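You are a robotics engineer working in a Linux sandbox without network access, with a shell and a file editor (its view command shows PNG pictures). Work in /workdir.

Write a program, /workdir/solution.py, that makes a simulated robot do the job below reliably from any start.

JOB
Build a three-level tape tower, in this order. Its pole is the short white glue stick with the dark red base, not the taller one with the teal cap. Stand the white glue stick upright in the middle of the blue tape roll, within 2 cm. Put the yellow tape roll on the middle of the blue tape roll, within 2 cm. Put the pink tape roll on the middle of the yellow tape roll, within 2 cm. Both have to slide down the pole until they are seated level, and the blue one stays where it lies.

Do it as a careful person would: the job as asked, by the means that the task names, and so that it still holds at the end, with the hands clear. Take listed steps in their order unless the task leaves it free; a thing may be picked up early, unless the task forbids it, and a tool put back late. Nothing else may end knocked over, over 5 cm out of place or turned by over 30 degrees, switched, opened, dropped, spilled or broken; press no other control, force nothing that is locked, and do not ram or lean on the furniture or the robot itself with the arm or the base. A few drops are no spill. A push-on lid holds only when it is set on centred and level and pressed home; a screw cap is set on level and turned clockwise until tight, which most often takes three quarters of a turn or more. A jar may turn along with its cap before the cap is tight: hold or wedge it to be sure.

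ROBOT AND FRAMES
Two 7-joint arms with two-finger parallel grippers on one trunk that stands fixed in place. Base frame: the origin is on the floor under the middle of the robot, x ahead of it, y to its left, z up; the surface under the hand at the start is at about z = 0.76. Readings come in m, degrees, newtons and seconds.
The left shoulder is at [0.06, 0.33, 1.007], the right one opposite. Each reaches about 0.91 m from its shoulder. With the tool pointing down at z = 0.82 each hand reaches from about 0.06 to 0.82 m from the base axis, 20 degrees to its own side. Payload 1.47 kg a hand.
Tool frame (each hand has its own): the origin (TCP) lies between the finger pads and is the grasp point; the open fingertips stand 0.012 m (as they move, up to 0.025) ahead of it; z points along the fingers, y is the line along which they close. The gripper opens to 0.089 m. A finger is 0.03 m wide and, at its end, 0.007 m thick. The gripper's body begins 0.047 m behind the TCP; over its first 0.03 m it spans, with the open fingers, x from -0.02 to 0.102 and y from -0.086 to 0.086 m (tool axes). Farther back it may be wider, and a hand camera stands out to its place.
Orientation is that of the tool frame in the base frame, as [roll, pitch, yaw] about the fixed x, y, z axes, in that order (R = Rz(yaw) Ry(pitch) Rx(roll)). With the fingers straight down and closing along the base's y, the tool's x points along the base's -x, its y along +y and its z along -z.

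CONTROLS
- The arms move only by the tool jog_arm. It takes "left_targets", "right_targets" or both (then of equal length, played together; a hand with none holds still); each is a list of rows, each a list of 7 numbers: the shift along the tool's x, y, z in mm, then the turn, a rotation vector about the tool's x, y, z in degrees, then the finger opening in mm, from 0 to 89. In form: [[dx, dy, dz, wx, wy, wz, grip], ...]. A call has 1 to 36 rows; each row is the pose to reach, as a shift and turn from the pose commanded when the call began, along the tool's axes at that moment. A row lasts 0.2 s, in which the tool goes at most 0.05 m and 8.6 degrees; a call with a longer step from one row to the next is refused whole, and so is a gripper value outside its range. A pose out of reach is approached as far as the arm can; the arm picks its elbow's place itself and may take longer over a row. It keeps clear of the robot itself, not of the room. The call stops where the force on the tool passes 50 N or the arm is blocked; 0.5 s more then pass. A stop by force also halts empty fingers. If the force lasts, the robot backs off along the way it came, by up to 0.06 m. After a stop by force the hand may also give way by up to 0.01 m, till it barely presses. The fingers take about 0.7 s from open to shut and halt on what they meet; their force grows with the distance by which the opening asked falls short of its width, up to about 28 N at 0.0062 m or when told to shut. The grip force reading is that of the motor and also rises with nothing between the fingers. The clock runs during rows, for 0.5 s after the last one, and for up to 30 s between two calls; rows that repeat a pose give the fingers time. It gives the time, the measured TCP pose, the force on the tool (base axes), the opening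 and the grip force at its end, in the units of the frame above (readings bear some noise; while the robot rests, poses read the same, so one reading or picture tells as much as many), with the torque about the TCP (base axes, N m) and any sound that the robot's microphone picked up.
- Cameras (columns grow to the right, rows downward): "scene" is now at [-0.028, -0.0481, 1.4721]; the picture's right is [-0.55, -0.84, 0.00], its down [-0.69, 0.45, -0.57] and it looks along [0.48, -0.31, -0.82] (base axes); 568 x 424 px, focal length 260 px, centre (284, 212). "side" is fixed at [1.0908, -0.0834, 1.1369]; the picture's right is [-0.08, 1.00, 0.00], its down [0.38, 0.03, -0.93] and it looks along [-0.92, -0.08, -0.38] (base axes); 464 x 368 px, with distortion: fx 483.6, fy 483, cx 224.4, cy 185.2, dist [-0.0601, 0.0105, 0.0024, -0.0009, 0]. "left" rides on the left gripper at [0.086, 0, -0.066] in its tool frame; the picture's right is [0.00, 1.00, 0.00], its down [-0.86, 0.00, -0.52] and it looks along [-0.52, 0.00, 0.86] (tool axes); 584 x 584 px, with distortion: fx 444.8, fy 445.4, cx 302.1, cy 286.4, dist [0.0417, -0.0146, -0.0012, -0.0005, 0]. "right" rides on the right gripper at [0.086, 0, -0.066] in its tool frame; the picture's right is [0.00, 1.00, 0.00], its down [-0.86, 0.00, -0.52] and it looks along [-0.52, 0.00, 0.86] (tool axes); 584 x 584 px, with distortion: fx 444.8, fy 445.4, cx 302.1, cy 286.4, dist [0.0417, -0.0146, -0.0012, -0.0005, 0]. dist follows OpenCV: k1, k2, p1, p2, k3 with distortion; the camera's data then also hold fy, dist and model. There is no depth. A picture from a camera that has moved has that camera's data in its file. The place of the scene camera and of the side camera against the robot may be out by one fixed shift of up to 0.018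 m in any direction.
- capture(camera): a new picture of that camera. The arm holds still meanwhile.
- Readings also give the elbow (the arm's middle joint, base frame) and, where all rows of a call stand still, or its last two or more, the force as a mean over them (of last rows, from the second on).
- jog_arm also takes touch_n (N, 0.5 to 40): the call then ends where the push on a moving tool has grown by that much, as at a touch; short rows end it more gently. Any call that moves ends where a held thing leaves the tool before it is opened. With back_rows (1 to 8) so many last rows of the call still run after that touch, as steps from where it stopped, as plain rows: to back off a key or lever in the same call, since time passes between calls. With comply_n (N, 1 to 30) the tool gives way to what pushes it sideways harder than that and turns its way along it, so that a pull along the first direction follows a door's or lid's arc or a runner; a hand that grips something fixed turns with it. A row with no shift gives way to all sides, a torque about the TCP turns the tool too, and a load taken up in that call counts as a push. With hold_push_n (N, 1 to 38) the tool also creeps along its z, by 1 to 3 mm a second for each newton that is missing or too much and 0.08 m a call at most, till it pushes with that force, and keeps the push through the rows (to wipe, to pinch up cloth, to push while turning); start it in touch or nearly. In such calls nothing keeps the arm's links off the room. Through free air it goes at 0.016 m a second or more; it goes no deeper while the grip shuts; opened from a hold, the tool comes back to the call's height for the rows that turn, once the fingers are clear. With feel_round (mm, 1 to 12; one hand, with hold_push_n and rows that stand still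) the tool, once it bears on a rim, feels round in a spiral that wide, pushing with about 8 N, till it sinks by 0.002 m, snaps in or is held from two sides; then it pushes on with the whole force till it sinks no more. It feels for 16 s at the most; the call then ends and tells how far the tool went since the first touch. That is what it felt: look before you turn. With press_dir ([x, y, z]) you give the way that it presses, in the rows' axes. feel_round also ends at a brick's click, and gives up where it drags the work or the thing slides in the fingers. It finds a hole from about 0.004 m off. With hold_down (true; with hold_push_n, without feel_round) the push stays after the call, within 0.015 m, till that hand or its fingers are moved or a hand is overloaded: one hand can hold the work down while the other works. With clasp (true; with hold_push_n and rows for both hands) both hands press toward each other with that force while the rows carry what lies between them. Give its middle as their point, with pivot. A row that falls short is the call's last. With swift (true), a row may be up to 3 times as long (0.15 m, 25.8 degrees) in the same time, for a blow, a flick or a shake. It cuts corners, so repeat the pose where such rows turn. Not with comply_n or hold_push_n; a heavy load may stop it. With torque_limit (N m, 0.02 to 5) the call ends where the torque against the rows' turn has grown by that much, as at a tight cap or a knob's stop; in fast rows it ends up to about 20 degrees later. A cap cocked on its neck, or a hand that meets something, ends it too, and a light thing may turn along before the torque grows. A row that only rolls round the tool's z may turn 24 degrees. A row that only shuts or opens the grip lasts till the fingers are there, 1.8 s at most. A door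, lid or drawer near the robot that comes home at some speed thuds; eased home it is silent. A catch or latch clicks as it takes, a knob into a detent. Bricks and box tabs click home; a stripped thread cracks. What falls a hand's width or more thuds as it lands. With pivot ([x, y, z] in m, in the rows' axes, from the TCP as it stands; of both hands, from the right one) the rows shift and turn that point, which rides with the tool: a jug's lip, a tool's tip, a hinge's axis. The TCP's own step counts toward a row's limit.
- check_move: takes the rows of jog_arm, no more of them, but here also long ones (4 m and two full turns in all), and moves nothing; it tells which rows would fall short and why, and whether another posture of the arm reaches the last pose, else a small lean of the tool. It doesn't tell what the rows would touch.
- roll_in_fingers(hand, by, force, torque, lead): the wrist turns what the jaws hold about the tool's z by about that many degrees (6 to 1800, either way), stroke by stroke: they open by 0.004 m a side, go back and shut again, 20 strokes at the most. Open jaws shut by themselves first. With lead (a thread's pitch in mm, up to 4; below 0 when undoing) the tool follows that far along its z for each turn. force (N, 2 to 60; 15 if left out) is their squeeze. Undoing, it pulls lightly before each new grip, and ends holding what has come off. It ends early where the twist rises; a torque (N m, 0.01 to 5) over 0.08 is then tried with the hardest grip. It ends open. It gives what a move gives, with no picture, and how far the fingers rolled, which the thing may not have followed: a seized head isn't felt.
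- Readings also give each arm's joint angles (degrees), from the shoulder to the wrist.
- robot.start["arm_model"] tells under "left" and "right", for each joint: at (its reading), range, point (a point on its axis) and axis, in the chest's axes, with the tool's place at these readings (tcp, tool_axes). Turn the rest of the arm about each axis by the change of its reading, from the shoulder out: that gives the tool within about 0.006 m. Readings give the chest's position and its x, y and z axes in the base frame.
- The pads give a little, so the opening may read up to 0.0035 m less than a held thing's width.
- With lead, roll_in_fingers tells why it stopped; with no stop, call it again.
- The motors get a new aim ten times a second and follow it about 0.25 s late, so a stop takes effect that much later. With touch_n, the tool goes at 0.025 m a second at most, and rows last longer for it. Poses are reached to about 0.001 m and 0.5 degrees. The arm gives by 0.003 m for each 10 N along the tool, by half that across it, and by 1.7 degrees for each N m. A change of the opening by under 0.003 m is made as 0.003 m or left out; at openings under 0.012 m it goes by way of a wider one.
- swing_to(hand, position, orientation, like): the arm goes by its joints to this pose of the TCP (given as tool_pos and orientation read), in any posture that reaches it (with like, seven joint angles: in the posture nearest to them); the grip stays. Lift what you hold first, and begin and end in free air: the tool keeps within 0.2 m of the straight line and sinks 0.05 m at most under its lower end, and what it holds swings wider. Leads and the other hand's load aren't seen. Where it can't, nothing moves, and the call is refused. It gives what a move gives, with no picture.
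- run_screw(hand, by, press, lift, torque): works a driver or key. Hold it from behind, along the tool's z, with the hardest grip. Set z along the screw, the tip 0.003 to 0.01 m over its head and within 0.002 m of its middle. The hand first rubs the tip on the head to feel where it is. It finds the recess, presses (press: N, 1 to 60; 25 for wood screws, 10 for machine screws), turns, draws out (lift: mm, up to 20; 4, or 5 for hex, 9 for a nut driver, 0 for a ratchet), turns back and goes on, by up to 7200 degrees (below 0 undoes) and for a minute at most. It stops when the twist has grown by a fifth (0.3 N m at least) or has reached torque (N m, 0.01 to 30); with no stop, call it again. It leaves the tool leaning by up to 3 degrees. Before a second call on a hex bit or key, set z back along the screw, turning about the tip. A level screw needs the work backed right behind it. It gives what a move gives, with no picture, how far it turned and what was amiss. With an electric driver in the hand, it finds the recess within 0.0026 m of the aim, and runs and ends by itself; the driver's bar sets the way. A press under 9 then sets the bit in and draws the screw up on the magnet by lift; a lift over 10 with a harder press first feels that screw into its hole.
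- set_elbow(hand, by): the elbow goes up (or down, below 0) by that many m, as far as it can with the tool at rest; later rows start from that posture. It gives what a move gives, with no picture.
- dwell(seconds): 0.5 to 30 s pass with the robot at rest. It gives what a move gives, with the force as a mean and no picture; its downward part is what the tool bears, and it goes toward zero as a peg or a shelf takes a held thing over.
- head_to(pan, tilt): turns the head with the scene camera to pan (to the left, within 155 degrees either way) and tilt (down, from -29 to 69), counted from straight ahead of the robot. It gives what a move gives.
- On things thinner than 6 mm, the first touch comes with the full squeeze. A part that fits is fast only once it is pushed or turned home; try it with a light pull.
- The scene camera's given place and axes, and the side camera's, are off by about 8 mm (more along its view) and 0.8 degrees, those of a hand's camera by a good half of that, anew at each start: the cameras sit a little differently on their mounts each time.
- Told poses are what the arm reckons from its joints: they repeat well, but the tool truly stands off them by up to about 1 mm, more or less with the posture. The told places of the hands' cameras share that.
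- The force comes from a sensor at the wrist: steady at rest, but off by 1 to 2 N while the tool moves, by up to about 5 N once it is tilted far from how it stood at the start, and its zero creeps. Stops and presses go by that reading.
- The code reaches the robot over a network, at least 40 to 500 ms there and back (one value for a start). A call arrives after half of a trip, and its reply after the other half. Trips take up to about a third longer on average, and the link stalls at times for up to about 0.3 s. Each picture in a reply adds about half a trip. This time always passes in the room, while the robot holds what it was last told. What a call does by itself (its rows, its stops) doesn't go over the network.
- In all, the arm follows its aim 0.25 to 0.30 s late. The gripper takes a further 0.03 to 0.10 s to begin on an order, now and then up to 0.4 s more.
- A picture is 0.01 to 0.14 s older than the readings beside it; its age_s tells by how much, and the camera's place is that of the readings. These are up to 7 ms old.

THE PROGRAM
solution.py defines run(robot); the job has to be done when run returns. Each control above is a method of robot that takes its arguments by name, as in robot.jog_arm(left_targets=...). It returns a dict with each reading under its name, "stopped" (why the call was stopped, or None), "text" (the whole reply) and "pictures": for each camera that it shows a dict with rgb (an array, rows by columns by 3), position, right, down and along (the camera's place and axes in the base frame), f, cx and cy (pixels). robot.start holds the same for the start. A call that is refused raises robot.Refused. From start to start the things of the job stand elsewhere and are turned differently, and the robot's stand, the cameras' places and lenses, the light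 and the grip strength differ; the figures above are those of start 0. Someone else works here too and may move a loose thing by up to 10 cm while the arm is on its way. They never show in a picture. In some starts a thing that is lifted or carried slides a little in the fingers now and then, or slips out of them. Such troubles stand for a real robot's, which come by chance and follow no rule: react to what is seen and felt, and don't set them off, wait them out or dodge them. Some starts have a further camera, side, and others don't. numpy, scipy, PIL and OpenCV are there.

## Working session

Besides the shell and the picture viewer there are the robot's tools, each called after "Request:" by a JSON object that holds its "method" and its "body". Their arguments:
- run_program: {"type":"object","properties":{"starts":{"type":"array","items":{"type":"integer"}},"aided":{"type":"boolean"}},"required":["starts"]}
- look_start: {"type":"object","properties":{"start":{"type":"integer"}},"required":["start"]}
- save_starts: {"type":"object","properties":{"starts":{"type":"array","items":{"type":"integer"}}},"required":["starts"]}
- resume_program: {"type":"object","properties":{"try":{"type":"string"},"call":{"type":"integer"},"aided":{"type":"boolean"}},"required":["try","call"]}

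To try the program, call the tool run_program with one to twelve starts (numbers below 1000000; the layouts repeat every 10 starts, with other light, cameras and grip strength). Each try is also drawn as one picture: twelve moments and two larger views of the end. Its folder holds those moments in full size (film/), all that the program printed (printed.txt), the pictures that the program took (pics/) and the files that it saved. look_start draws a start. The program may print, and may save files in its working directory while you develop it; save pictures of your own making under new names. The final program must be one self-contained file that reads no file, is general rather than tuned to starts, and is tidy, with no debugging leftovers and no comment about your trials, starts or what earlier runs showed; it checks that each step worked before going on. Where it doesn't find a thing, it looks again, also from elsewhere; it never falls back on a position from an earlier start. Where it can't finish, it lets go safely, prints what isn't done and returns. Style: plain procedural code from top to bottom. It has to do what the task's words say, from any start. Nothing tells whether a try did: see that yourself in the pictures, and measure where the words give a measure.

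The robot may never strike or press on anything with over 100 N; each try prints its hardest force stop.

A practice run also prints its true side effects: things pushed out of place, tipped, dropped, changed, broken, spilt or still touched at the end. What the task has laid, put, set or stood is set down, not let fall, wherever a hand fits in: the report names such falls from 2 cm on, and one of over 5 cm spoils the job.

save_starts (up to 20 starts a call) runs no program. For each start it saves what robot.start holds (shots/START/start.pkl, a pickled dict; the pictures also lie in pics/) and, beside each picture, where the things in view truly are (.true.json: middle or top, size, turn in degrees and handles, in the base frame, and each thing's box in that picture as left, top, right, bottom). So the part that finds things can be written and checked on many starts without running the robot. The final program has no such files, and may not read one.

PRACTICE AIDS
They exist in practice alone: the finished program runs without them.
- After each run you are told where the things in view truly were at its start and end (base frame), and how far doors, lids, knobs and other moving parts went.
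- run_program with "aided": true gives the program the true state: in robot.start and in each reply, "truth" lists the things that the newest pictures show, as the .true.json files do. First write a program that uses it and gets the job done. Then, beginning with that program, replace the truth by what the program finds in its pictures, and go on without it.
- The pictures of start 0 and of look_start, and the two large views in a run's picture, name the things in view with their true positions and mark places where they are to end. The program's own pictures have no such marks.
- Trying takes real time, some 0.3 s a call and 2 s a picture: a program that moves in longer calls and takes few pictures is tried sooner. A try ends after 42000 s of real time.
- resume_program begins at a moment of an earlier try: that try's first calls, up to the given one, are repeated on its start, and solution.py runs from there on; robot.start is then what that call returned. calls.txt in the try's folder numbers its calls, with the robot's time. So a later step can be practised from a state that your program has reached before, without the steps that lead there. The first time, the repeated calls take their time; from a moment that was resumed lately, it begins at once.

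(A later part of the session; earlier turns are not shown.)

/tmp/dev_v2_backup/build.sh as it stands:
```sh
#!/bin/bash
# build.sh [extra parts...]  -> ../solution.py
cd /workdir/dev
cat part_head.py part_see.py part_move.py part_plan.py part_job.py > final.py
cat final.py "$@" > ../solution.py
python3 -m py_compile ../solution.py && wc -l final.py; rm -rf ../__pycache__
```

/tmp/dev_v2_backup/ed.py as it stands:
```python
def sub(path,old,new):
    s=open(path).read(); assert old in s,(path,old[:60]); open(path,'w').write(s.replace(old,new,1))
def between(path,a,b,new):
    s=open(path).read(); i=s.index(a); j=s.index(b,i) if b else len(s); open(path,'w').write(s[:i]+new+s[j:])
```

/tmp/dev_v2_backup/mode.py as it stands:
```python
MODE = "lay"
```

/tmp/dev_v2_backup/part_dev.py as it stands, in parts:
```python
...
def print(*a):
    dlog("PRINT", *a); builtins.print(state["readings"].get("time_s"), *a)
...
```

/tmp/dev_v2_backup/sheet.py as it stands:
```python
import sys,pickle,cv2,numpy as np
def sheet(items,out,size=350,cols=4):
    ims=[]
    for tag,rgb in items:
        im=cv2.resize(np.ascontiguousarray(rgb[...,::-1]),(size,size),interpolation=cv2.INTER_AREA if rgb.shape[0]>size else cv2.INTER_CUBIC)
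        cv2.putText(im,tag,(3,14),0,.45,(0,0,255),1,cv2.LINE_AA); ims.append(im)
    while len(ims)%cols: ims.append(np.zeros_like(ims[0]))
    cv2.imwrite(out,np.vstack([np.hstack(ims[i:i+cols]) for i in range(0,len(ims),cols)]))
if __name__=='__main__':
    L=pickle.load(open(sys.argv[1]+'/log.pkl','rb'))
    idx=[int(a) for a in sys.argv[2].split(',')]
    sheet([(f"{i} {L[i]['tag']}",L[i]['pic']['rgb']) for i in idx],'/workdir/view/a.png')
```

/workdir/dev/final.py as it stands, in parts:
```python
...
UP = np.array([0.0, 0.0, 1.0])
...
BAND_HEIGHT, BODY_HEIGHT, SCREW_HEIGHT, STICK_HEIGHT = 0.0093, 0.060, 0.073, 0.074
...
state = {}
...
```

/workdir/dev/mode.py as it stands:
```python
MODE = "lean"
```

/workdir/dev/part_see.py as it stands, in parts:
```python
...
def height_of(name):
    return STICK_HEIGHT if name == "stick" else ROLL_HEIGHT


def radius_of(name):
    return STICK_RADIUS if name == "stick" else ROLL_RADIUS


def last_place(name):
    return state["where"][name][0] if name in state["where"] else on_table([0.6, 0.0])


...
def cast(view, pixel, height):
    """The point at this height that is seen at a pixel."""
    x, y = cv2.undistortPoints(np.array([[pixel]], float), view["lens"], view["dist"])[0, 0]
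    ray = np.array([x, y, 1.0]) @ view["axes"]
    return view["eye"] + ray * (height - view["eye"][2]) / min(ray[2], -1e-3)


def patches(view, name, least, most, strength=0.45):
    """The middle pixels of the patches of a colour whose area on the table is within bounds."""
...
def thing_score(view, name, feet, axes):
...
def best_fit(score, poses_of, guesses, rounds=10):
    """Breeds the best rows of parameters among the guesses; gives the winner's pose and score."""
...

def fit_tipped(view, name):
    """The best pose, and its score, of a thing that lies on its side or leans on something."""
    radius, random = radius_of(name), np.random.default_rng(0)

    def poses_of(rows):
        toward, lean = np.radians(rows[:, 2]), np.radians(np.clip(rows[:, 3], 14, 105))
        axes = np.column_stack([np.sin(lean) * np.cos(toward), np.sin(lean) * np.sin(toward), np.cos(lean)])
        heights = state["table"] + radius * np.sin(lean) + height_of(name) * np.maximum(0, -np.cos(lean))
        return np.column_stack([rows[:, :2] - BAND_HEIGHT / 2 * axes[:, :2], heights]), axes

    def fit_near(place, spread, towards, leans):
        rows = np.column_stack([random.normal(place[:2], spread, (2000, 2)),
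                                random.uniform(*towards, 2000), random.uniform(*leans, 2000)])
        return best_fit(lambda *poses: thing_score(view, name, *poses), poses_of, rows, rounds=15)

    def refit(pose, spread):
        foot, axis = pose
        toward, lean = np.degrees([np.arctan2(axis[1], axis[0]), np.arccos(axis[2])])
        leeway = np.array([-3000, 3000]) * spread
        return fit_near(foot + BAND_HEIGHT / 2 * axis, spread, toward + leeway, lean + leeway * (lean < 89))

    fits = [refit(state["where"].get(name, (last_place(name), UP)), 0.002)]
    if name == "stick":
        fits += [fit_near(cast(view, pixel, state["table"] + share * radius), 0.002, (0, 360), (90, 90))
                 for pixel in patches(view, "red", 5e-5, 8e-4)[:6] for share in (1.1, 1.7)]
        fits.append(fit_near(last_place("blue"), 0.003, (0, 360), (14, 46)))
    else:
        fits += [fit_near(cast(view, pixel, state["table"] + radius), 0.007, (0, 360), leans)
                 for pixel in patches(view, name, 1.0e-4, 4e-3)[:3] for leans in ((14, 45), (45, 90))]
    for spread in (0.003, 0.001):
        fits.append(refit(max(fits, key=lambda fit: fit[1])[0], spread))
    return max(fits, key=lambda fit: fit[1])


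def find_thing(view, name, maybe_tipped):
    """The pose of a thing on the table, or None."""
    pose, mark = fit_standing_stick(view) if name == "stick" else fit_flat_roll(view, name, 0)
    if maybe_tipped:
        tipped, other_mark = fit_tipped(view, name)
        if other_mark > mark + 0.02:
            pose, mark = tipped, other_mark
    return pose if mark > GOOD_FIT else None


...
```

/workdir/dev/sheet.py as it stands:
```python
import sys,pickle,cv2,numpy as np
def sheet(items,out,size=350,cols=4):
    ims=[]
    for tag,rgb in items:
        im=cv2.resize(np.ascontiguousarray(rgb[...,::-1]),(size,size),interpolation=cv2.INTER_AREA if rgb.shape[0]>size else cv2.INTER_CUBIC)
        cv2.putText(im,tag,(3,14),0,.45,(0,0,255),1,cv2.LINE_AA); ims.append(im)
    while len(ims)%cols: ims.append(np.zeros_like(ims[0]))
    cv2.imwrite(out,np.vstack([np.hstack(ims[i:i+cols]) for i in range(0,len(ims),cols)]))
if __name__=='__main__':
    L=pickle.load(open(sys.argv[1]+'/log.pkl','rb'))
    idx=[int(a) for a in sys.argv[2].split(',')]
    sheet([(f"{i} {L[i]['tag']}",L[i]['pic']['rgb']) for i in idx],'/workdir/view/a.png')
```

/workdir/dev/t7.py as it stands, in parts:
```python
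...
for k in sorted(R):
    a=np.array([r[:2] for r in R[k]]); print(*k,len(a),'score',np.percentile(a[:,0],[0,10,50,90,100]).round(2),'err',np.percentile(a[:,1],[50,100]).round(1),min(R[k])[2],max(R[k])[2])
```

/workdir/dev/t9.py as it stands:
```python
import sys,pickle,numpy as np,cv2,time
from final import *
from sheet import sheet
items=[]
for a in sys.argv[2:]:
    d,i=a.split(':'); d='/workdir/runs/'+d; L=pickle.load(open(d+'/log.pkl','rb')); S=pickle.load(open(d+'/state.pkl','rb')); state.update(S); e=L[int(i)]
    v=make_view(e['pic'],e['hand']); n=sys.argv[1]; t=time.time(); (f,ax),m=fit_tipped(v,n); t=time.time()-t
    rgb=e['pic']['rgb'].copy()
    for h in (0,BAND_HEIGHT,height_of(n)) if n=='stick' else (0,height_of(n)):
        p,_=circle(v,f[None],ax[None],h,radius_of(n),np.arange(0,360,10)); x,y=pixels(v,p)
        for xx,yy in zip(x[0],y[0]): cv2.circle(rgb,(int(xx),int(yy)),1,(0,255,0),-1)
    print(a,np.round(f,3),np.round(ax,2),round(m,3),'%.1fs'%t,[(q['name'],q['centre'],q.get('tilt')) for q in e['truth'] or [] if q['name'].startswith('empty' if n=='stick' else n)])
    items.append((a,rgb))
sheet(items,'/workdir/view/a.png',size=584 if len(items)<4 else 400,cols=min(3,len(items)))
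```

Request:
{"method": "run_program", "body": {"starts": [40,43,45], "aided": true}}

```text
start 40: the program ran to its end; ended at 234 s after 151 calls; force stops 0; side effects: none; picture: runs/011_start40/film.png
truly, at the start (base frame, m): empty glue stick middle [0.588, -0.257, 0.797], turned 156.0 degrees; white craft table top [0.85, 0.3, 0.76], turned -90.0 degrees; yellow washi tape middle [0.519, -0.156, 0.767], turned -119.0 degrees; blue washi tape middle [0.628, -0.16, 0.767], turned -90.0 degrees; pink washi tape middle [0.436, -0.076, 0.767], turned 11.0 degrees; green washi tape middle [0.57, 0.075, 0.767], turned -90.0 degrees; teal ink pad lid middle [0.707, -0.331, 0.773], turned -85.0 degrees; black ink pad lid middle [0.716, -0.435, 0.773], turned -74.0 degrees; ink blending tool middle [0.72, -0.15, 0.797], turned -90.0 degrees; teal ink pad middle [0.707, -0.331, 0.767], turned -85.0 degrees; black ink pad middle [0.716, -0.435, 0.767], turned -74.0 degrees; paste spatula middle [0.792, -0.072, 0.769], turned 6.0 degrees; coral ink pad lid middle [0.712, -0.232, 0.773], turned -97.0 degrees; coral ink pad middle [0.712, -0.232, 0.767], turned -97.0 degrees
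truly, at the end (base frame, m): empty glue stick middle [0.629, -0.159, 0.797], turned -57.0 degrees; white craft table top [0.85, 0.3, 0.76], turned -90.0 degrees; yellow washi tape middle [0.63, -0.16, 0.782], turned -123.0 degrees; blue washi tape middle [0.628, -0.16, 0.767], turned -90.0 degrees; pink washi tape middle [0.629, -0.159, 0.797], turned 12.0 degrees; black ink pad lid middle [0.716, -0.435, 0.773], turned -74.0 degrees; heart print wing cutout middle [0.7, 0.531, 0.761], its own corners [[0.685, 0.552, 0.76], [0.676, 0.52, 0.761], [0.713, 0.497, 0.765], [0.727, 0.557, 0.76]], 100% lying open; black ink pad middle [0.716, -0.435, 0.767], turned -74.0 degrees; teal ink pad lid middle [0.707, -0.331, 0.773], turned -85.0 degrees; seven-leaf sprig cutout middle [0.709, 0.558, 0.762], its own corners [[0.682, 0.576, 0.763], [0.691, 0.55, 0.762], [0.727, 0.541, 0.762], [0.736, 0.563, 0.762]], 100% lying open; small lace butterfly middle [0.715, 0.54, 0.762], its own corners [[0.691, 0.56, 0.761], [0.691, 0.52, 0.762], [0.736, 0.511, 0.763], [0.741, 0.565, 0.761]], 100% lying open; teal ink pad middle [0.707, -0.331, 0.767], turned -85.0 degrees; long rose cutout middle [0.734, 0.548, 0.761], its own corners [[0.693, 0.576, 0.761], [0.721, 0.531, 0.761], [0.78, 0.526, 0.761], [0.716, 0.581, 0.761]], 100% lying open; spotted lace butterfly middle [0.746, 0.552, 0.763], its own corners [[0.724, 0.572, 0.763], [0.724, 0.532, 0.763], [0.765, 0.514, 0.763], [0.765, 0.59, 0.763]], 100% lying open; jar lid middle [0.785, 0.423, 0.809], turned -78.0 degrees; coral ink pad lid middle [0.712, -0.232, 0.773], turned -97.0 degrees
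73.4 Setback: made-up drop
234.0 The tower stands.

start 43: the program ran to its end; ended at 386 s after 201 calls; force stops 0; side effects: empty glue stick tipped; picture: runs/011_start43/film.png
truly, at the start (base frame, m): empty glue stick middle [0.722, 0.013, 0.797], turned 82.0 degrees; white craft table top [0.85, 0.3, 0.76], turned -90.0 degrees; yellow washi tape middle [0.659, 0.199, 0.767], turned -13.0 degrees; blue washi tape middle [0.681, 0.098, 0.767], turned -90.0 degrees; pink washi tape middle [0.472, -0.087, 0.767], turned 173.0 degrees; green washi tape middle [0.483, 0.22, 0.767], turned -90.0 degrees; ink blending tool middle [0.72, -0.15, 0.797], turned -90.0 degrees; coral ink pad lid middle [0.712, -0.232, 0.773], turned -97.0 degrees; coral ink pad middle [0.712, -0.232, 0.767], turned -97.0 degrees; teal ink pad lid middle [0.707, -0.331, 0.773], turned -85.0 degrees; teal ink pad middle [0.707, -0.331, 0.767], turned -85.0 degrees; paste spatula middle [0.791, -0.072, 0.769], turned 6.0 degrees
truly, at the end (base frame, m): empty glue stick middle [0.718, 0.087, 0.779], turned 69.0 degrees; white craft table top [0.85, 0.3, 0.76], turned -90.0 degrees; yellow washi tape middle [0.659, 0.199, 0.767], turned -13.0 degrees; blue washi tape middle [0.681, 0.098, 0.767], turned -90.0 degrees; pink washi tape middle [0.472, -0.087, 0.767], turned 173.0 degrees; green washi tape middle [0.483, 0.22, 0.767], turned -90.0 degrees; black ink pad lid middle [0.716, -0.435, 0.773], turned -74.0 degrees; heart print wing cutout middle [0.7, 0.531, 0.761], its own corners [[0.685, 0.552, 0.76], [0.676, 0.52, 0.761], [0.713, 0.497, 0.765], [0.727, 0.557, 0.76]], 100% lying open; black ink pad middle [0.716, -0.435, 0.767], turned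 -74.0 degrees; seven-leaf sprig cutout middle [0.709, 0.558, 0.762], its own corners [[0.682, 0.576, 0.763], [0.691, 0.549, 0.762], [0.727, 0.541, 0.762], [0.736, 0.563, 0.762]], 100% lying open; teal ink pad lid middle [0.707, -0.331, 0.773], turned -85.0 degrees; small lace butterfly middle [0.715, 0.54, 0.762], its own corners [[0.691, 0.56, 0.761], [0.691, 0.519, 0.762], [0.736, 0.511, 0.763], [0.741, 0.564, 0.761]], 100% lying open; teal ink pad middle [0.707, -0.331, 0.767], turned -85.0 degrees; long rose cutout middle [0.734, 0.548, 0.761], its own corners [[0.693, 0.576, 0.761], [0.721, 0.531, 0.761], [0.78, 0.526, 0.761], [0.716, 0.581, 0.761]], 100% lying open; spotted lace butterfly middle [0.746, 0.552, 0.763], its own corners [[0.724, 0.572, 0.763], [0.724, 0.532, 0.763], [0.765, 0.514, 0.763], [0.765, 0.59, 0.763]], 100% lying open; jar lid middle [0.785, 0.423, 0.809], turned -78.0 degrees
89.6 Setback: made-up drop
106.4 Setback: the glue stick is not to be seen under the hand
120.7 Setback: the glue stick is not to be seen under the hand
141.0 Setback: the glue stick is not to be seen under the hand
163.8 Setback: the glue stick is not to be seen under the hand
184.3 Setback: the glue stick is not to be seen under the hand
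252.2 Setback: the glue stick is nowhere to be seen
273.9 Setback: the glue stick is not to be seen under the hand
294.9 Setback: the glue stick is not to be seen under the hand
315.4 Setback: the glue stick is not to be seen under the hand
334.6 Setback: the glue stick is not to be seen under the hand
355.1 Setback: the glue stick is not to be seen under the hand
375.9 Setback: the glue stick is not to be seen under the hand
386.4 Not in place: the glue stick, the yellow roll, the pink roll

start 45: the program ran to its end; ended at 330 s after 161 calls; force stops 0; side effects: none; picture: runs/011_start45/film.png
truly, at the start (base frame, m): empty glue stick middle [0.735, 0.228, 0.797], turned 143.0 degrees; white craft table top [0.9, 0.35, 0.76], turned -90.0 degrees; yellow washi tape middle [0.69, 0.074, 0.767], turned 51.0 degrees; blue washi tape middle [0.596, -0.217, 0.767], turned -90.0 degrees; pink washi tape middle [0.526, -0.128, 0.767], turned -160.0 degrees; heart print wing cutout middle [0.75, 0.581, 0.761], its own corners [[0.735, 0.602, 0.76], [0.726, 0.57, 0.761], [0.763, 0.547, 0.765], [0.777, 0.607, 0.76]], 100% lying open; seven-leaf sprig cutout middle [0.759, 0.608, 0.762], its own corners [[0.732, 0.626, 0.763], [0.741, 0.599, 0.762], [0.777, 0.591, 0.762], [0.786, 0.613, 0.762]], 100% lying open; small lace butterfly middle [0.765, 0.59, 0.762], its own corners [[0.741, 0.61, 0.761], [0.741, 0.569, 0.762], [0.786, 0.561, 0.763], [0.791, 0.614, 0.761]], 100% lying open; long rose cutout middle [0.784, 0.598, 0.761], its own corners [[0.743, 0.626, 0.761], [0.771, 0.581, 0.761], [0.83, 0.576, 0.761], [0.766, 0.631, 0.761]], 100% lying open; thin-veined lace butterfly middle [0.793, 0.602, 0.762], its own corners [[0.773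, 0.622, 0.763], [0.773, 0.586, 0.763], [0.813, 0.573, 0.762], [0.804, 0.635, 0.762]], 100% lying open; spotted lace butterfly middle [0.796, 0.602, 0.763], its own corners [[0.774, 0.622, 0.763], [0.774, 0.582, 0.763], [0.815, 0.564, 0.763], [0.815, 0.64, 0.763]], 100% lying open; teal ink pad lid middle [0.757, -0.281, 0.773], turned -85.0 degrees; coral ink pad lid middle [0.762, -0.182, 0.773], turned -97.0 degrees; narrow heart print cutout middle [0.802, 0.6, 0.76], its own corners [[0.778, 0.621, 0.76], [0.791, 0.573, 0.76], [0.805, 0.573, 0.76], [0.841, 0.612, 0.76]], 100% lying open; teal ink pad middle [0.757, -0.281, 0.767], turned -85.0 degrees; coral ink pad middle [0.762, -0.182, 0.767], turned -97.0 degrees
truly, at the end (base frame, m): empty glue stick middle [0.596, -0.217, 0.797], turned 55.0 degrees; white craft table top [0.9, 0.35, 0.76], turned -90.0 degrees; yellow washi tape middle [0.597, -0.217, 0.782], turned -53.0 degrees; blue washi tape middle [0.596, -0.217, 0.767], turned -90.0 degrees; pink washi tape middle [0.597, -0.217, 0.797], turned 168.0 degrees; green washi tape middle [0.62, 0.185, 0.767], turned -90.0 degrees; black ink pad lid middle [0.766, -0.385, 0.773], turned -74.0 degrees; heart print wing cutout middle [0.75, 0.581, 0.761], its own corners [[0.735, 0.602, 0.76], [0.726, 0.57, 0.761], [0.763, 0.547, 0.765], [0.777, 0.607, 0.76]], 100% lying open; black ink pad middle [0.766, -0.385, 0.767], turned -74.0 degrees
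119.8 Setback: made-up drop
330.0 The tower stands.
```

```bash
cd /workdir && python3 dev/summ.py 011 | cut -c1-260; grep -v "^  #" runs/011_start43/detail.txt | grep -A40 "made-up" | grep -v "where {" | cut -c1-200
```

```text
011_start40 39 pics ['s:r h8 t0', 's:r h-2 t60*', 's:r h-6 t0', 'y:r h21 t10', 'p:r h14 t0'] cal [('0.7604', '2.0'), ('0.7598', '1.5')]
    moved stick pic 20 succeeds>next_step>inspect_tower>look_at [ 0.601 -0.388  0.77 ] [ 0.602 -0.387  0.797] tilt 0
    PRINT Setback: made-up drop
011_start43 76 pics ['s:l h-26 t20', 's:l h-19 t20*', 's:l h-18 t30*', 's:r h-19 t50*', 's:l h-18 t20*', 's:r h-18 t50*', 's:l h-18 t20*', 's:r h-18 t50*', 's:l h-18 t20*', 's:r h-19 t50*', 's:l h-18 t20*', 's:r h-18 t50*'] cal [('0.7608', '1.0'), ('0.7603', '
    PRINT Setback: made-up drop
    PRINT Setback: the glue stick is not to be seen under the hand
    PRINT Setback: the glue stick is not to be seen under the hand
    PRINT Setback: the glue stick is not to be seen under the hand
    PRINT Setback: the glue stick is not to be seen under the hand
    PRINT Setback: the glue stick is not to be seen under the hand
    PRINT Setback: the glue stick is nowhere to be seen
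    PRINT Setback: the glue stick is not to be seen under the hand
    PRINT Setback: the glue stick is not to be seen under the hand
    PRINT Setback: the glue stick is not to be seen under the hand
    PRINT Setback: the glue stick is not to be seen under the hand
    PRINT Setback: the glue stick is not to be seen under the hand
    PRINT Setback: the glue stick is not to be seen under the hand
    PRINT Not in place: the glue stick, the yellow roll, the pink roll
011_start45 39 pics ['s:l h-9 t30', 's:r h-28 t-30*', 's:r h-4 t0', 'y:r h33 t20', 'p:r h24 t0'] cal [('0.7609', '1.2'), ('0.7598', '1.1')]
    moved stick pic 20 succeeds>next_step>inspect_tower>look_at [ 0.55 -0.35  0.77] [ 0.558 -0.365  0.797] tilt 0
    slide yellow pic 30 [ 1.4 -0.1 -0.1] tilt 7
    PRINT Setback: made-up drop
PRINT Setback: made-up drop
 #52 pic 16 succeeds>next_step>inspect_tower>look_at [('stick', [0.718, 0.087, 0.779], 107), ('yellow', [0.659, 0.199, 0.767], 0), ('blue', [0.681, 0.098, 0.767], 0), ('pink', [0.472, -0.087, 0.767], 
* read_tower [3] -> True 0.1s
 #53 pic 17 next_step>transfer>locate>look_at [('stick', [0.718, 0.087, 0.779], 107), ('yellow', [0.659, 0.199, 0.767], 0), ('blue', [0.681, 0.098, 0.767], 0), ('pink', [0.472, -0.087, 0.767], 0), ('g
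* fit_tipped ['stick'] -> [[[0.6853, 0.0992, 0.7698], [0.9464, -0.3229, 0.0]], 0.3737] 0.6s
* note_things ['stick'] -> ['yellow'] 0.8s
 #55 pic 18 next_step>transfer>locate>look_at [('stick', [0.718, 0.087, 0.779], 107), ('yellow', [0.659, 0.199, 0.767], 0), ('blue', [0.681, 0.098, 0.767], 0), ('pink', [0.472, -0.087, 0.767], 0), ('g
* fit_tipped ['stick'] -> [[[0.6857, 0.0989, 0.7698], [0.9468, -0.3219, 0.0]], 0.4471] 0.6s
* note_things ['stick'] -> ['stick', 'yellow', 'green'] 1.0s
* plan ['stick'] -> ['left', [0.7249, 0.0855, 0.7913, -18.7794, 20.0], [[-0.0148, 0.0, 0.0276], [0.342, 0.0, -0.9397]], [0.48, 0.09, 0.7603]] 0.4s
 #58 pic 19 succeeds>next_step>transfer>take [('stick', [0.718, 0.087, 0.779], 107), ('yellow', [0.659, 0.199, 0.767], 0), ('blue', [0.681, 0.098, 0.767], 0), ('pink', [0.472, -0.087, 0.767], 0), ('gr
* fit_tipped ['stick'] -> [[[0.6737, 0.0948, 0.7655], [0.533, -0.1264, 0.8366]], 0.2831] 0.6s
* note_things ['stick'] -> [] 0.9s
PRINT Setback: the glue stick is not to be seen under the hand
 #61 pic 20 succeeds>next_step>inspect_tower>look_at [('stick', [0.718, 0.087, 0.779], 107), ('yellow', [0.659, 0.199, 0.767], 0), ('blue', [0.681, 0.098, 0.767], 0), ('pink', [0.472, -0.087, 0.767], 
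* read_tower [3] -> True 0.3s
 #63 pic 21 next_step>transfer>locate>look_at [('stick', [0.718, 0.087, 0.779], 107), ('yellow', [0.659, 0.199, 0.767], 0), ('blue', [0.681, 0.098, 0.767], 0), ('pink', [0.472, -0.087, 0.767], 0), ('g
* fit_tipped ['stick'] -> [[[0.6848, 0.0991, 0.7698], [0.9498, -0.3129, 0.0]], 0.4163] 0.5s
* note_things ['stick'] -> ['yellow'] 0.7s
 #65 pic 22 next_step>transfer>locate>look_at [('stick', [0.718, 0.087, 0.779], 107), ('yellow', [0.659, 0.199, 0.767], 0), ('blue', [0.681, 0.098, 0.767], 0), ('pink', [0.472, -0.087, 0.767], 0), ('g
* fit_tipped ['stick'] -> [[[0.682, 0.0999, 0.7698], [0.9499, -0.3125, 0.0]], 0.4526] 0.6s
* note_things ['stick'] -> ['stick', 'yellow', 'green'] 0.8s
* plan ['stick'] -> ['left', [0.7193, 0.0876, 0.7918, -18.2073, 30.0], [[-0.0177, -0.0, 0.0261], [0.5, 0.0, -0.866]], [0.48, 0.09, 0.7603]] 0.4s
 #68 pic 23 succeeds>next_step>transfer>take [('stick', [0.718, 0.087, 0.779], 107), ('yellow', [0.659, 0.199, 0.767], 0), ('blue', [0.681, 0.098, 0.767], 0), ('pink', [0.472, -0.087, 0.767], 0), ('gr
* fit_tipped ['stick'] -> [[[0.6795, 0.1015, 0.7698], [0.9481, -0.3179, 0.0]], 0.3372] 0.8s
* note_things ['stick'] -> [] 1.0s
PRINT Setback: the glue stick is not to be seen under the hand
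 #71 pic 24 succeeds>next_step>inspect_tower>look_at [('stick', [0.718, 0.087, 0.779], 107), ('yellow', [0.659, 0.199, 0.767], 0), ('blue', [0.681, 0.098, 0.767], 0), ('pink', [0.472, -0.087, 0.767], 
* read_tower [3] -> True 0.3s
 #72 pic 25 next_step>transfer>locate>look_at [('stick', [0.718, 0.087, 0.779], 107), ('yellow', [0.659, 0.199, 0.767], 0), ('blue', [0.681, 0.098, 0.767], 0), ('pink', [0.472, -0.087, 0.767], 0), ('g
* fit_tipped ['stick'] -> [[[0.6855, 0.0991, 0.7698], [0.9472, -0.3208, 0.0]], 0.3684] 0.8s
* note_things ['stick'] -> ['yellow'] 1.0s
```

```bash
cd /workdir/dev && python3 t9.py stick 011_start43:17 011_start43:19 011_start43:23; grep -B6 -A3 "made-up" ../runs/011_start40/detail.txt | cut -c1-230;  grep -B3 -A3 "made-up" ../runs/011_start45/detail.txt | cut -c1-230
```

```text
011_start43:17 [0.685 0.099 0.77 ] [ 0.95 -0.32  0.  ] 0.373 0.5s [('empty glue stick', [0.718, 0.087, 0.779], 107)]
011_start43:19 [0.676 0.104 0.77 ] [ 0.94 -0.33  0.  ] 0.274 0.5s [('empty glue stick', [0.718, 0.087, 0.779], 107)]
011_start43:23 [0.68  0.101 0.77 ] [ 0.95 -0.32  0.  ] 0.337 0.5s [('empty glue stick', [0.718, 0.087, 0.779], 107)]
 #41 pic 15 transfer>stack>stack>see_hold [('stick', [0.629, -0.159, 0.828], 1), ('yellow', [0.519, -0.156, 0.767], 0), ('blue', [0.628, -0.16, 0.767], 0), ('pink', [0.436, -0.076, 0.767], 0), ('green', [0.57, 0.075, 0.767], 0)]
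* find_held ['stick'] -> [[-0.0005, 0.0002, 0.0609], [-0.0199, -0.0054, -0.9998]] 0.4s
  #42 68.3 r n2 [ 0.6297 -0.1589  0.8508] [-180    1   37] j [ -1  34  22  92 -15  58 -11] o 0.0188 F [0.2, -0.1, 0.3]  
  #43 70.1 r n6 [ 0.63   -0.1588  0.8274] [180   1  37] j [ -1  35  22  94 -16  55 -10] o 0.0188 F [0.2, 0.0, 0.7]  
  #44 72.0 r n7 [ 0.6104 -0.1737  0.8214] [-180  -22   37] j [-16  24  30 124  -6  15 -21] o 0.0188 F [0.3, 0.1, 0.2]  
  #45 73.4 r n2 [ 0.6106 -0.1736  0.8214] [-180  -22   37] j [-16  24  30 124  -6  15 -21] o 0.0696 F [0.1, -0.1, 0.2]  
PRINT Setback: made-up drop
  #46 77.2 r n2 [ 0.6105 -0.1736  0.8214] [-180  -22   37] j [-16  24  30 124  -6  15 -21] o 0.0888 F [0.3, 0.1, 0.5]  
  #47 79.2 r n7 [ 0.6103 -0.1737  0.9003] [180 -23  37] j [-22  15  37 122   1  26 -25] o 0.0888 F [0.4, 0.1, 0.4]  
  #48 80.6 r n4 [ 0.614  -0.1637  0.9   ] [-180  -25   16] j [ -8  13  24 124 -13  20  10] o 0.0888 F [0.5, 0.0, 0.3]  
  #53 115.8 l n6 [ 0.5934 -0.2107  0.8217] [-180  -30  -66] j [ 34  52  14  77   3  25 -28] o 0.0189 F [-0.2, 0.4, -0.2]  
  #54 117.9 l n6 [ 0.5989 -0.2255  0.8201] [-180  -13  -66] j [ 43  78   6  21  -2  69 -21] o 0.0189 F [0.0, 0.1, -0.3]  
  #55 119.8 l n2 [ 0.5991 -0.2256  0.8205] [180 -13 -66] j [ 43  78   6  21  -2  69 -21] o 0.0704 F [0.1, -0.2, -0.2]  
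PRINT Setback: made-up drop
  #56 124.6 l n2 [ 0.5991 -0.2256  0.8205] [180 -13 -66] j [ 43  78   6  21  -2  69 -21] o 0.0888 F [0.0, 0.0, -0.1]  
  #57 126.2 l n7 [ 0.5983 -0.2245  0.847 ] [-180  -13  -66] j [ 43  74   6  23  -1  70 -21] o 0.0888 F [0.0, 0.1, -0.6]  
  #58 127.8 l n3 [ 0.5967 -0.2235  0.8733] [-180  -13  -66] j [ 43  71   6  25  -1  71 -21] o 0.0888 F [-0.4, 0.3, -0.4]  
```

View /workdir/view/a.png

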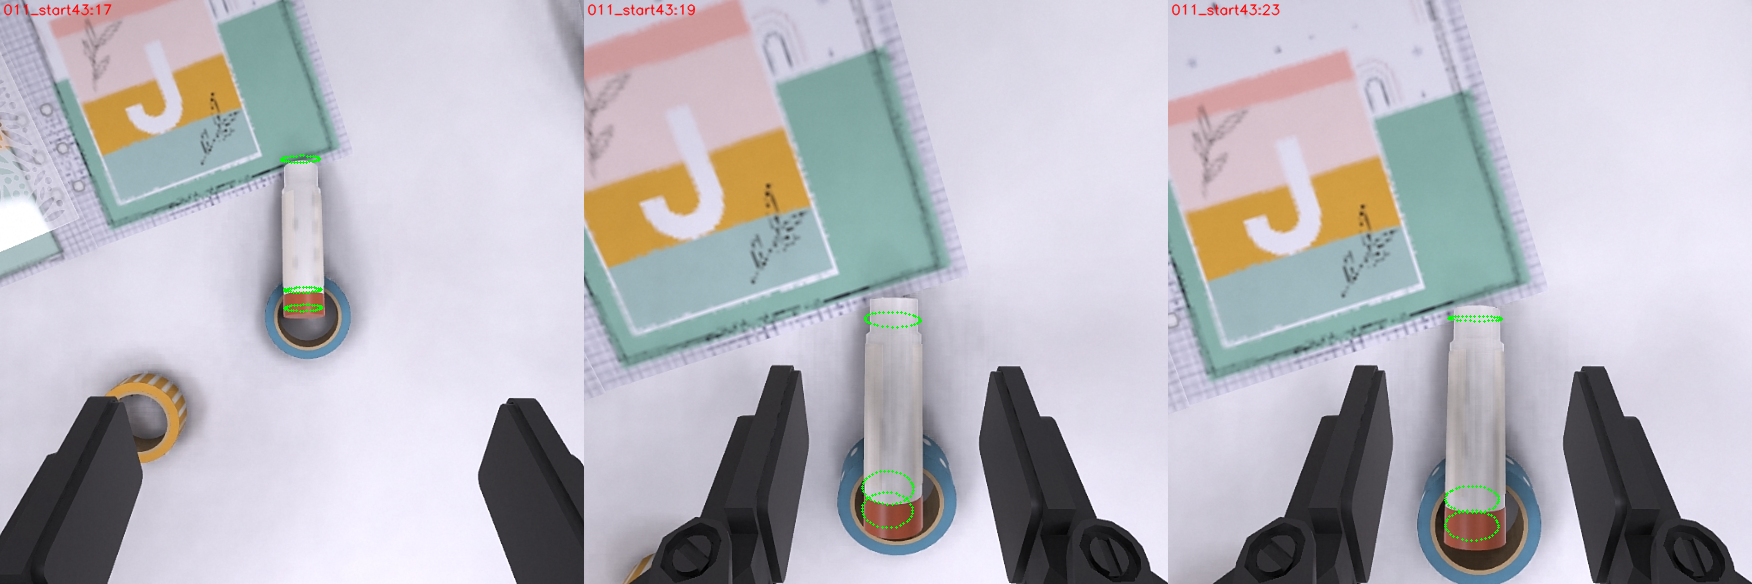

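```bash
cd /workdir/dev && python3 - <<'EOF'
from ed import sub, between
between('part_see.py','def fit_tipped(view, name):','def find_thing(','''def fit_tipped(view, name):
    """The best pose, and its score, of a thing that lies on its side or leans on something."""
    radius, random = radius_of(name), np.random.default_rng(0)

    def poses_of(rows):
        toward, lean = np.radians(rows[:, 2]), np.radians(np.clip(rows[:, 3], 14, 115))
        axes = np.column_stack([np.sin(lean) * np.cos(toward), np.sin(lean) * np.sin(toward), np.cos(lean)])
        heights = state["table"] + radius * np.sin(lean) + height_of(name) * np.maximum(0, -np.cos(lean))
        return np.column_stack([rows[:, :2] - BAND_HEIGHT / 2 * axes[:, :2], heights]), axes

    def score(feet, axes):
        return thing_score(view, name, feet, axes) - 0.04 * (np.abs(axes[:, 2]) > 0.001)

    def fit_near(place, spread, towards, leans):
        rows = np.column_stack([random.normal(place[:2], spread, (2000, 2)),
                                random.uniform(*towards, 2000), random.uniform(*leans, 2000)])
        return best_fit(score, poses_of, rows, rounds=15)

    def refit(pose, spread):
        foot, axis = pose
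        toward, lean = np.degrees([np.arctan2(axis[1], axis[0]), np.arccos(axis[2])])
        leeway = np.array([-3000, 3000]) * spread
        return fit_near(foot + BAND_HEIGHT / 2 * axis, spread, toward + leeway, lean + leeway * (abs(axis[2]) > 0.001))

    fits = [refit(state["where"].get(name, (last_place(name), UP)), 0.002)]
    if name == "stick":
        lies = ((0.010, (90, 90)), (0.016, (90, 90)), (0.013, (60, 82)), (0.033, (100, 115)))
        fits += [fit_near(cast(view, pixel, state["table"] + height), 0.002, (0, 360), leans)
                 for pixel in patches(view, "red", 5e-5, 8e-4)[:5] for height, leans in lies]
        fits.append(fit_near(last_place("blue"), 0.003, (0, 360), (14, 46)))
    else:
        fits += [fit_near(cast(view, pixel, state["table"] + radius), 0.007, (0, 360), leans)
                 for pixel in patches(view, name, 1.0e-4, 4e-3)[:3] for leans in ((14, 45), (45, 80), (90, 90))]
    for spread in (0.003, 0.001):
        fits.append(refit(max(fits, key=lambda fit: fit[1])[0], spread))
    return max(fits, key=lambda fit: fit[1])


''')
sub('part_see.py','''        tipped, other_mark = fit_tipped(view, name)
        if other_mark > mark + 0.02:
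            pose, mark = tipped, other_mark
''','''        pose, mark = max((pose, mark), fit_tipped(view, name), key=lambda fit: fit[1])
''')
EOF
./build.sh part_dev.py part_fault.py mode.py;  python3 t9.py stick 011_start43:17 011_start43:19 011_start43:23 011_start43:18 011_start43:21 011_start43:27
sed -i 's/R\[kind,fit,.*/R[kind+("P" if T and T["tilt"]>100 else ""),fit,"hit" if err<8 else "near" if err<60 else "far"].append((m,min(err,99),d[-11:]+":"+str(i),abs(np.degrees(np.arccos(p[1][2]))-(T["tilt"] if T else 0))))/; s/min(R\[k\])\[2\],/"tilterr",np.percentile([r[3] for r in R[k]],[50,90,100]).round(0),min(R[k])[2],/' t7.py; time python3 t7.py 009 010 011
```

```text
981 final.py
011_start43:17 [0.686 0.099 0.793] [ 0.9  -0.3  -0.33] 0.46 0.6s [('empty glue stick', [0.718, 0.087, 0.779], 107)]
011_start43:19 [0.689 0.099 0.794] [ 0.89 -0.31 -0.34] 0.513 0.6s [('empty glue stick', [0.718, 0.087, 0.779], 107)]
011_start43:23 [0.688 0.099 0.795] [ 0.89 -0.31 -0.35] 0.525 0.6s [('empty glue stick', [0.718, 0.087, 0.779], 107)]
011_start43:18 [0.685 0.099 0.791] [ 0.91 -0.31 -0.29] 0.473 0.6s [('empty glue stick', [0.718, 0.087, 0.779], 107)]
011_start43:21 [0.686 0.099 0.794] [ 0.89 -0.3  -0.33] 0.512 0.6s [('empty glue stick', [0.718, 0.087, 0.779], 107)]
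011_start43:27 [0.685 0.098 0.786] [ 0.92 -0.3  -0.23] 0.416 0.6s [('empty glue stick', [0.718, 0.087, 0.779], 107)]
lying stand far 15 score [0.12 0.13 0.18 0.22 0.36] err [99. 99.] tilterr [90. 90. 90.] 011_start40:17 011_start40:18
lying stand near 63 score [0.11 0.14 0.18 0.23 0.34] err [39.1 60. ] tilterr [90. 90. 90.] 009_start21:23 009_start24:26
lying tipped far 11 score [0.12 0.14 0.18 0.21 0.42] err [99. 99.] tilterr [56. 58. 76.] 011_start40:16 009_start21:32
lying tipped hit 70 score [0.23 0.51 0.57 0.66 0.73] err [1.5 3.9] tilterr [0. 0. 0.] 011_start45:16 010_start31:30
lying tipped near 1 score [0.27 0.27 0.27 0.27 0.27] err [13.4 13.4] tilterr [0. 0. 0.] 011_start45:17 011_start45:17
lyingP stand far 20 score [0.09 0.14 0.17 0.24 0.25] err [99. 99.] tilterr [107. 107. 107.] 011_start43:42 011_start43:61
lyingP stand near 33 score [0.12 0.14 0.21 0.23 0.24] err [31.2 50.4] tilterr [107. 107. 107.] 011_start43:60 011_start43:66
lyingP tipped far 1 score [0.3 0.3 0.3 0.3 0.3] err [99. 99.] tilterr [4. 4. 4.] 011_start43:45 011_start43:45
lyingP tipped hit 46 score [0.4  0.41 0.45 0.52 0.58] err [2.2 5.9] tilterr [2. 4. 8.] 011_start43:35 011_start43:73
lyingP tipped near 13 score [0.   0.   0.   0.43 0.44] err [10.  41.5] tilterr [17. 17. 63.] 011_start43:41 011_start43:61
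up stand far 13 score [0.06 0.09 0.15 0.2  0.22] err [99. 99.] tilterr [0. 0. 0.] 009_start24:2 011_start45:5
up stand hit 73 score [0.12 0.28 0.54 0.68 0.74] err [1.1 3.9] tilterr [0. 0. 0.] 011_start45:4 009_start22:6
up stand near 1 score [0.14 0.14 0.14 0.14 0.14] err [56.1 56.1] tilterr [0. 0. 0.] 011_start45:20 011_start45:20
up tipped far 91 score [-0.04 -0.04  0.17  0.23  0.33] err [99. 99.] tilterr [ 30.  90. 109.] 009_start21:2 010_start36:8
up tipped hit 4 score [0.17 0.18 0.19 0.2  0.21] err [7.2 7.7] tilterr [21. 23. 23.] 011_start40:26 009_start22:29
up tipped near 17 score [0.12 0.15 0.19 0.3  0.43] err [30.6 50.4] tilterr [90. 90. 90.] 009_start21:10 010_start32:22
real	2m15.965s
user	2m15.695s
sys	0m0.840s
```

```bash
cd /workdir/dev && cat >> part_fault.py <<'EOF'
EOF
python3 - <<'EOF'
s=open('/workdir/dev/part_fault.py').read()
print(s.count('MODE'))
EOF
echo 'MODE = "roll"' > mode.py; ./build.sh part_dev.py part_fault.py mode.py
```

```text
3
981 final.py
```

Request:
{"method": "run_program", "body": {"starts": [44,47,48,49], "aided": true}}

```text
start 44: the program ran to its end; ended at 292 s after 180 calls; force stops 0; side effects: none; picture: runs/012_start44/film.png
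truly, at the start (base frame, m): empty glue stick middle [0.67, -0.096, 0.797], turned -57.0 degrees; white craft table top [0.9, 0.3, 0.76], turned -90.0 degrees; yellow washi tape middle [0.536, -0.009, 0.767], turned -45.0 degrees; blue washi tape middle [0.504, -0.127, 0.767], turned -90.0 degrees; pink washi tape middle [0.462, 0.04, 0.767], turned 12.0 degrees; green washi tape middle [0.62, 0.174, 0.767], turned -90.0 degrees
truly, at the end (base frame, m): empty glue stick middle [0.504, -0.126, 0.797], turned -17.0 degrees; white craft table top [0.9, 0.3, 0.76], turned -90.0 degrees; yellow washi tape middle [0.505, -0.126, 0.782], turned -80.0 degrees; blue washi tape middle [0.504, -0.127, 0.767], turned -90.0 degrees; pink washi tape middle [0.505, -0.126, 0.797], turned -1.0 degrees; heart print wing cutout middle [0.75, 0.531, 0.761], its own corners [[0.735, 0.552, 0.76], [0.726, 0.52, 0.761], [0.763, 0.497, 0.765], [0.777, 0.557, 0.76]], 100% lying open; green washi tape middle [0.62, 0.174, 0.767], turned -90.0 degrees; black ink pad lid middle [0.766, -0.435, 0.773], turned -74.0 degrees; black ink pad middle [0.766, -0.435, 0.767], turned -74.0 degrees; teal ink pad lid middle [0.757, -0.331, 0.773], turned -85.0 degrees; seven-leaf sprig cutout middle [0.759, 0.558, 0.762], its own corners [[0.732, 0.576, 0.763], [0.741, 0.549, 0.762], [0.777, 0.541, 0.762], [0.786, 0.563, 0.762]], 100% lying open; small lace butterfly middle [0.765, 0.54, 0.762], its own corners [[0.741, 0.56, 0.761], [0.741, 0.519, 0.762], [0.786, 0.511, 0.763], [0.791, 0.564, 0.761]], 100% lying open
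75.3 Setback: the glue stick has slipped in the fingers
100.6 Setback: the glue stick has slipped in the fingers
127.5 Setback: the glue stick has slipped in the fingers
195.4 Setback: made-up drop
291.6 The tower stands.

start 47: the program ran to its end; ended at 204 s after 129 calls; force stops 0; side effects: none; picture: runs/012_start47/film.png
truly, at the start (base frame, m): empty glue stick middle [0.615, 0.185, 0.797], turned 132.0 degrees; white craft table top [0.85, 0.35, 0.76], turned -90.0 degrees; yellow washi tape middle [0.459, 0.317, 0.767], turned 169.0 degrees; blue washi tape middle [0.502, 0.169, 0.767], turned -90.0 degrees; pink washi tape middle [0.432, -0.014, 0.767], turned -131.0 degrees; green washi tape middle [0.538, 0.27, 0.767], turned -90.0 degrees; ink blending tool middle [0.72, -0.1, 0.797], turned -90.0 degrees; coral ink pad lid middle [0.712, -0.182, 0.773], turned -97.0 degrees; paste spatula middle [0.792, -0.022, 0.769], turned 6.0 degrees; coral ink pad middle [0.712, -0.182, 0.767], turned -97.0 degrees; jar lid middle [0.785, 0.473, 0.809], turned -78.0 degrees; heart print wing cutout middle [0.7, 0.581, 0.761], its own corners [[0.685, 0.602, 0.76], [0.676, 0.57, 0.761], [0.713, 0.547, 0.765], [0.727, 0.607, 0.76]], 100% lying open; teal ink pad lid middle [0.707, -0.281, 0.773], turned -85.0 degrees
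truly, at the end (base frame, m): empty glue stick middle [0.501, 0.168, 0.797], turned 7.0 degrees; white craft table top [0.85, 0.35, 0.76], turned -90.0 degrees; yellow washi tape middle [0.503, 0.167, 0.782], turned 63.0 degrees; blue washi tape middle [0.506, 0.169, 0.767], turned -87.0 degrees; pink washi tape middle [0.502, 0.168, 0.797], turned -109.0 degrees; green washi tape middle [0.538, 0.27, 0.767], turned -90.0 degrees; black ink pad lid middle [0.716, -0.385, 0.773], turned -74.0 degrees; heart print wing cutout middle [0.7, 0.581, 0.761], its own corners [[0.685, 0.602, 0.76], [0.676, 0.57, 0.761], [0.713, 0.547, 0.765], [0.727, 0.607, 0.76]], 100% lying open; black ink pad middle [0.716, -0.385, 0.767], turned -74.0 degrees; small lace butterfly middle [0.715, 0.59, 0.762], its own corners [[0.691, 0.61, 0.761], [0.691, 0.57, 0.762], [0.736, 0.561, 0.763], [0.741, 0.615, 0.761]], 100% lying open; seven-leaf sprig cutout middle [0.709, 0.608, 0.762], its own corners [[0.682, 0.626, 0.763], [0.691, 0.6, 0.762], [0.727, 0.591, 0.762], [0.736, 0.613, 0.762]], 100% lying open; teal ink pad lid middle [0.707, -0.281, 0.773], turned -85.0 degrees; teal ink pad middle [0.707, -0.281, 0.767], turned -85.0 degrees; jar lid middle [0.785, 0.473, 0.809], turned -78.0 degrees; spotted lace butterfly middle [0.746, 0.602, 0.763], its own corners [[0.724, 0.622, 0.763], [0.724, 0.582, 0.763], [0.765, 0.564, 0.763], [0.765, 0.64, 0.763]], 100% lying open; texture paste jar middle [0.785, 0.473, 0.786], turned -78.0 degrees
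122.2 Setback: made-up drop
203.5 The tower stands.

start 48: the program ran to its end; ended at 624 s after 363 calls; force stops 0; side effects: washi yellow was dropped, not set down; picture: runs/012_start48/film.png
truly, at the start (base frame, m): empty glue stick middle [0.646, -0.218, 0.797], turned -131.0 degrees; white craft table top [0.9, 0.3, 0.76], turned -90.0 degrees; yellow washi tape middle [0.472, 0.18, 0.767], turned 149.0 degrees; blue washi tape middle [0.712, 0.008, 0.767], turned -90.0 degrees; pink washi tape middle [0.493, 0.038, 0.767], turned -26.0 degrees; green washi tape middle [0.62, 0.152, 0.767], turned -90.0 degrees; ink blending tool middle [0.77, -0.15, 0.797], turned -90.0 degrees; coral ink pad lid middle [0.762, -0.232, 0.773], turned -97.0 degrees; coral ink pad middle [0.762, -0.232, 0.767], turned -97.0 degrees
truly, at the end (base frame, m): 
124.2 Setback: made-up drop
150.6 Setback: the fingers did not close on the glue stick
150.6 Setback: the glue stick does not sit properly in the fingers
174.4 Setback: the left hand did not get to where it was sent
192.0 Setback: the left hand did not get to where it was sent
213.9 Setback: the right hand did not get to where it was sent
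237.8 Setback: the left hand did not get to where it was sent
255.2 Setback: the left hand did not get to where it was sent
276.9 Setback: the right hand did not get to where it was sent
297.9 Setback: the left hand did not get to where it was sent
315.7 Setback: the left hand did not get to where it was sent
340.0 Setback: the right hand did not get to where it was sent
361.8 Setback: the left hand did not get to where it was sent
379.7 Setback: the left hand did not get to where it was sent
411.6 Setback: the right hand did not get to where it was sent
411.6 Setback: there is no room to put the glue stick down
502.0 Setback: the left hand did not get to where it was sent
522.6 Setback: the right hand did not get to where it was sent
543.4 Setback: the left hand did not get to where it was sent
557.1 Setback: the left hand did not get to where it was sent
576.5 Setback: the right hand did not get to where it was sent
588.4 Setback: the right hand did not get to where it was sent
607.8 Setback: the left hand did not get to where it was sent
616.6 Setback: the left hand did not get to where it was sent
624.4 Not in place: the yellow roll, the pink roll

start 49: the program ran to its end; ended at 292 s after 191 calls; force stops 0; side effects: none; picture: runs/012_start49/film.png
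truly, at the start (base frame, m): empty glue stick middle [0.782, 0.144, 0.797], turned 174.0 degrees; white craft table top [0.95, 0.3, 0.76], turned -90.0 degrees; yellow washi tape middle [0.555, 0.347, 0.767], turned -49.0 degrees; blue washi tape middle [0.712, 0.007, 0.767], turned -90.0 degrees; pink washi tape middle [0.631, -0.175, 0.767], turned -129.0 degrees; green washi tape middle [0.67, 0.286, 0.767], turned -90.0 degrees; ink blending tool middle [0.82, -0.15, 0.797], turned -90.0 degrees
truly, at the end (base frame, m): empty glue stick middle [0.713, 0.007, 0.797], turned 142.0 degrees; white craft table top [0.95, 0.3, 0.76], turned -90.0 degrees; yellow washi tape middle [0.714, 0.006, 0.782], turned 8.0 degrees; blue washi tape middle [0.712, 0.007, 0.767], turned -90.0 degrees; pink washi tape middle [0.713, 0.007, 0.797], turned -116.0 degrees; green washi tape middle [0.67, 0.286, 0.767], turned -90.0 degrees
124.4 Setback: made-up drop
205.9 Setback: the left hand did not get to where it was sent
292.5 The tower stands.
```

```bash
cd /workdir && python3 dev/summ.py 012 | cut -c1-300 | grep -v "did not get"; python3 dev/sheet.py runs/012_start48 21,22,23,24,25,26,27,28,29,30,31,32
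```

```text
012_start44 49 pics ['s:r h21 t10', 's:r h13 t0', 's:r h16 t0', 's:r h20 t0', 'y:r h34 t0', 'y:r h21 t0', 'p:r h3 t0'] cal [('0.7602', '1.7'), ('0.7596', '1.3')]
    slide stick pic 14 [-6.   0.1 27.9] tilt 0
    slide stick pic 19 [ 1.4 -1.9 30.8] tilt 2
    slide yellow pic 39 [ 0.7 -0.6 -1.3] tilt 180
    slide yellow pic 40 [-0.2 -0.6 -0.7] tilt 180
    slide yellow pic 41 [-0.   0.9 -0. ] tilt 179
    PRINT Setback: the glue stick has slipped in the fingers
    PRINT Setback: the glue stick has slipped in the fingers
      #77 127.5 r n2 [ 0.4969 -0.1807  0.8605] [-180    0   30] j [ 25   7  -6 127   1  46 -12] o 0.0099 F [0.2, 0.0, 0.7] stopped in row 2 (right hand): the held thing left the tool; the commanded pose is now the measured one 
    PRINT Setback: the glue stick has slipped in the fingers
    PRINT Setback: made-up drop
012_start47 36 pics ['s:l h-15 t0', 'y:l h-2 t0', 'y:l h-23 t10', 'p:l h-3 t0'] cal [('0.7606', '1.4'), ('0.7604', '0.6')]
    slide yellow pic 27 [0.5 0.5 0.7] tilt 180
    slide yellow pic 28 [-1.  -0.6 -0. ] tilt 179
    PRINT Setback: made-up drop
012_start48 98 pics ['s:r h11 t20', 'y:l h-0 t10', 's:l h-162 t-30*', 's:l h-159 t-30*', 's:l h21 t60*', 's:r h21 t60*', 's:l h-160 t-30*', 's:l h21 t60*', 's:r h21 t60*', 's:l h21 t60*', 's:l h-159 t-30*', 's:r h21 t60*', 's:l h21 t60*', 's:l h-159 t-30*', 's:r h21 t60*', 's:l h-29 t60*', 's:l h-20
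    PRINT Setback: made-up drop
    PRINT Setback: the fingers did not close on the glue stick
    PRINT Setback: the glue stick does not sit properly in the fingers
    PRINT Setback: there is no room to put the glue stick down
    PRINT Not in place: the yellow roll, the pink roll
012_start49 49 pics ['s:l h-14 t20', 'y:l h2 t10', 's:l h-97 t-30*', 's:l h-33 t20', 'y:l h18 t20', 'y:l h-62 t30', 'p:r h15 t20'] cal [('0.7605', '0.8'), ('0.7598', '0.9')]
    slide yellow pic 39 [-4.2 -0.2  2. ] tilt 180
    slide yellow pic 40 [ 0.6 -0.  -0.3] tilt 179
    slide yellow pic 41 [-0.6 -0.4  0.2] tilt 180
    PRINT Setback: made-up drop
```

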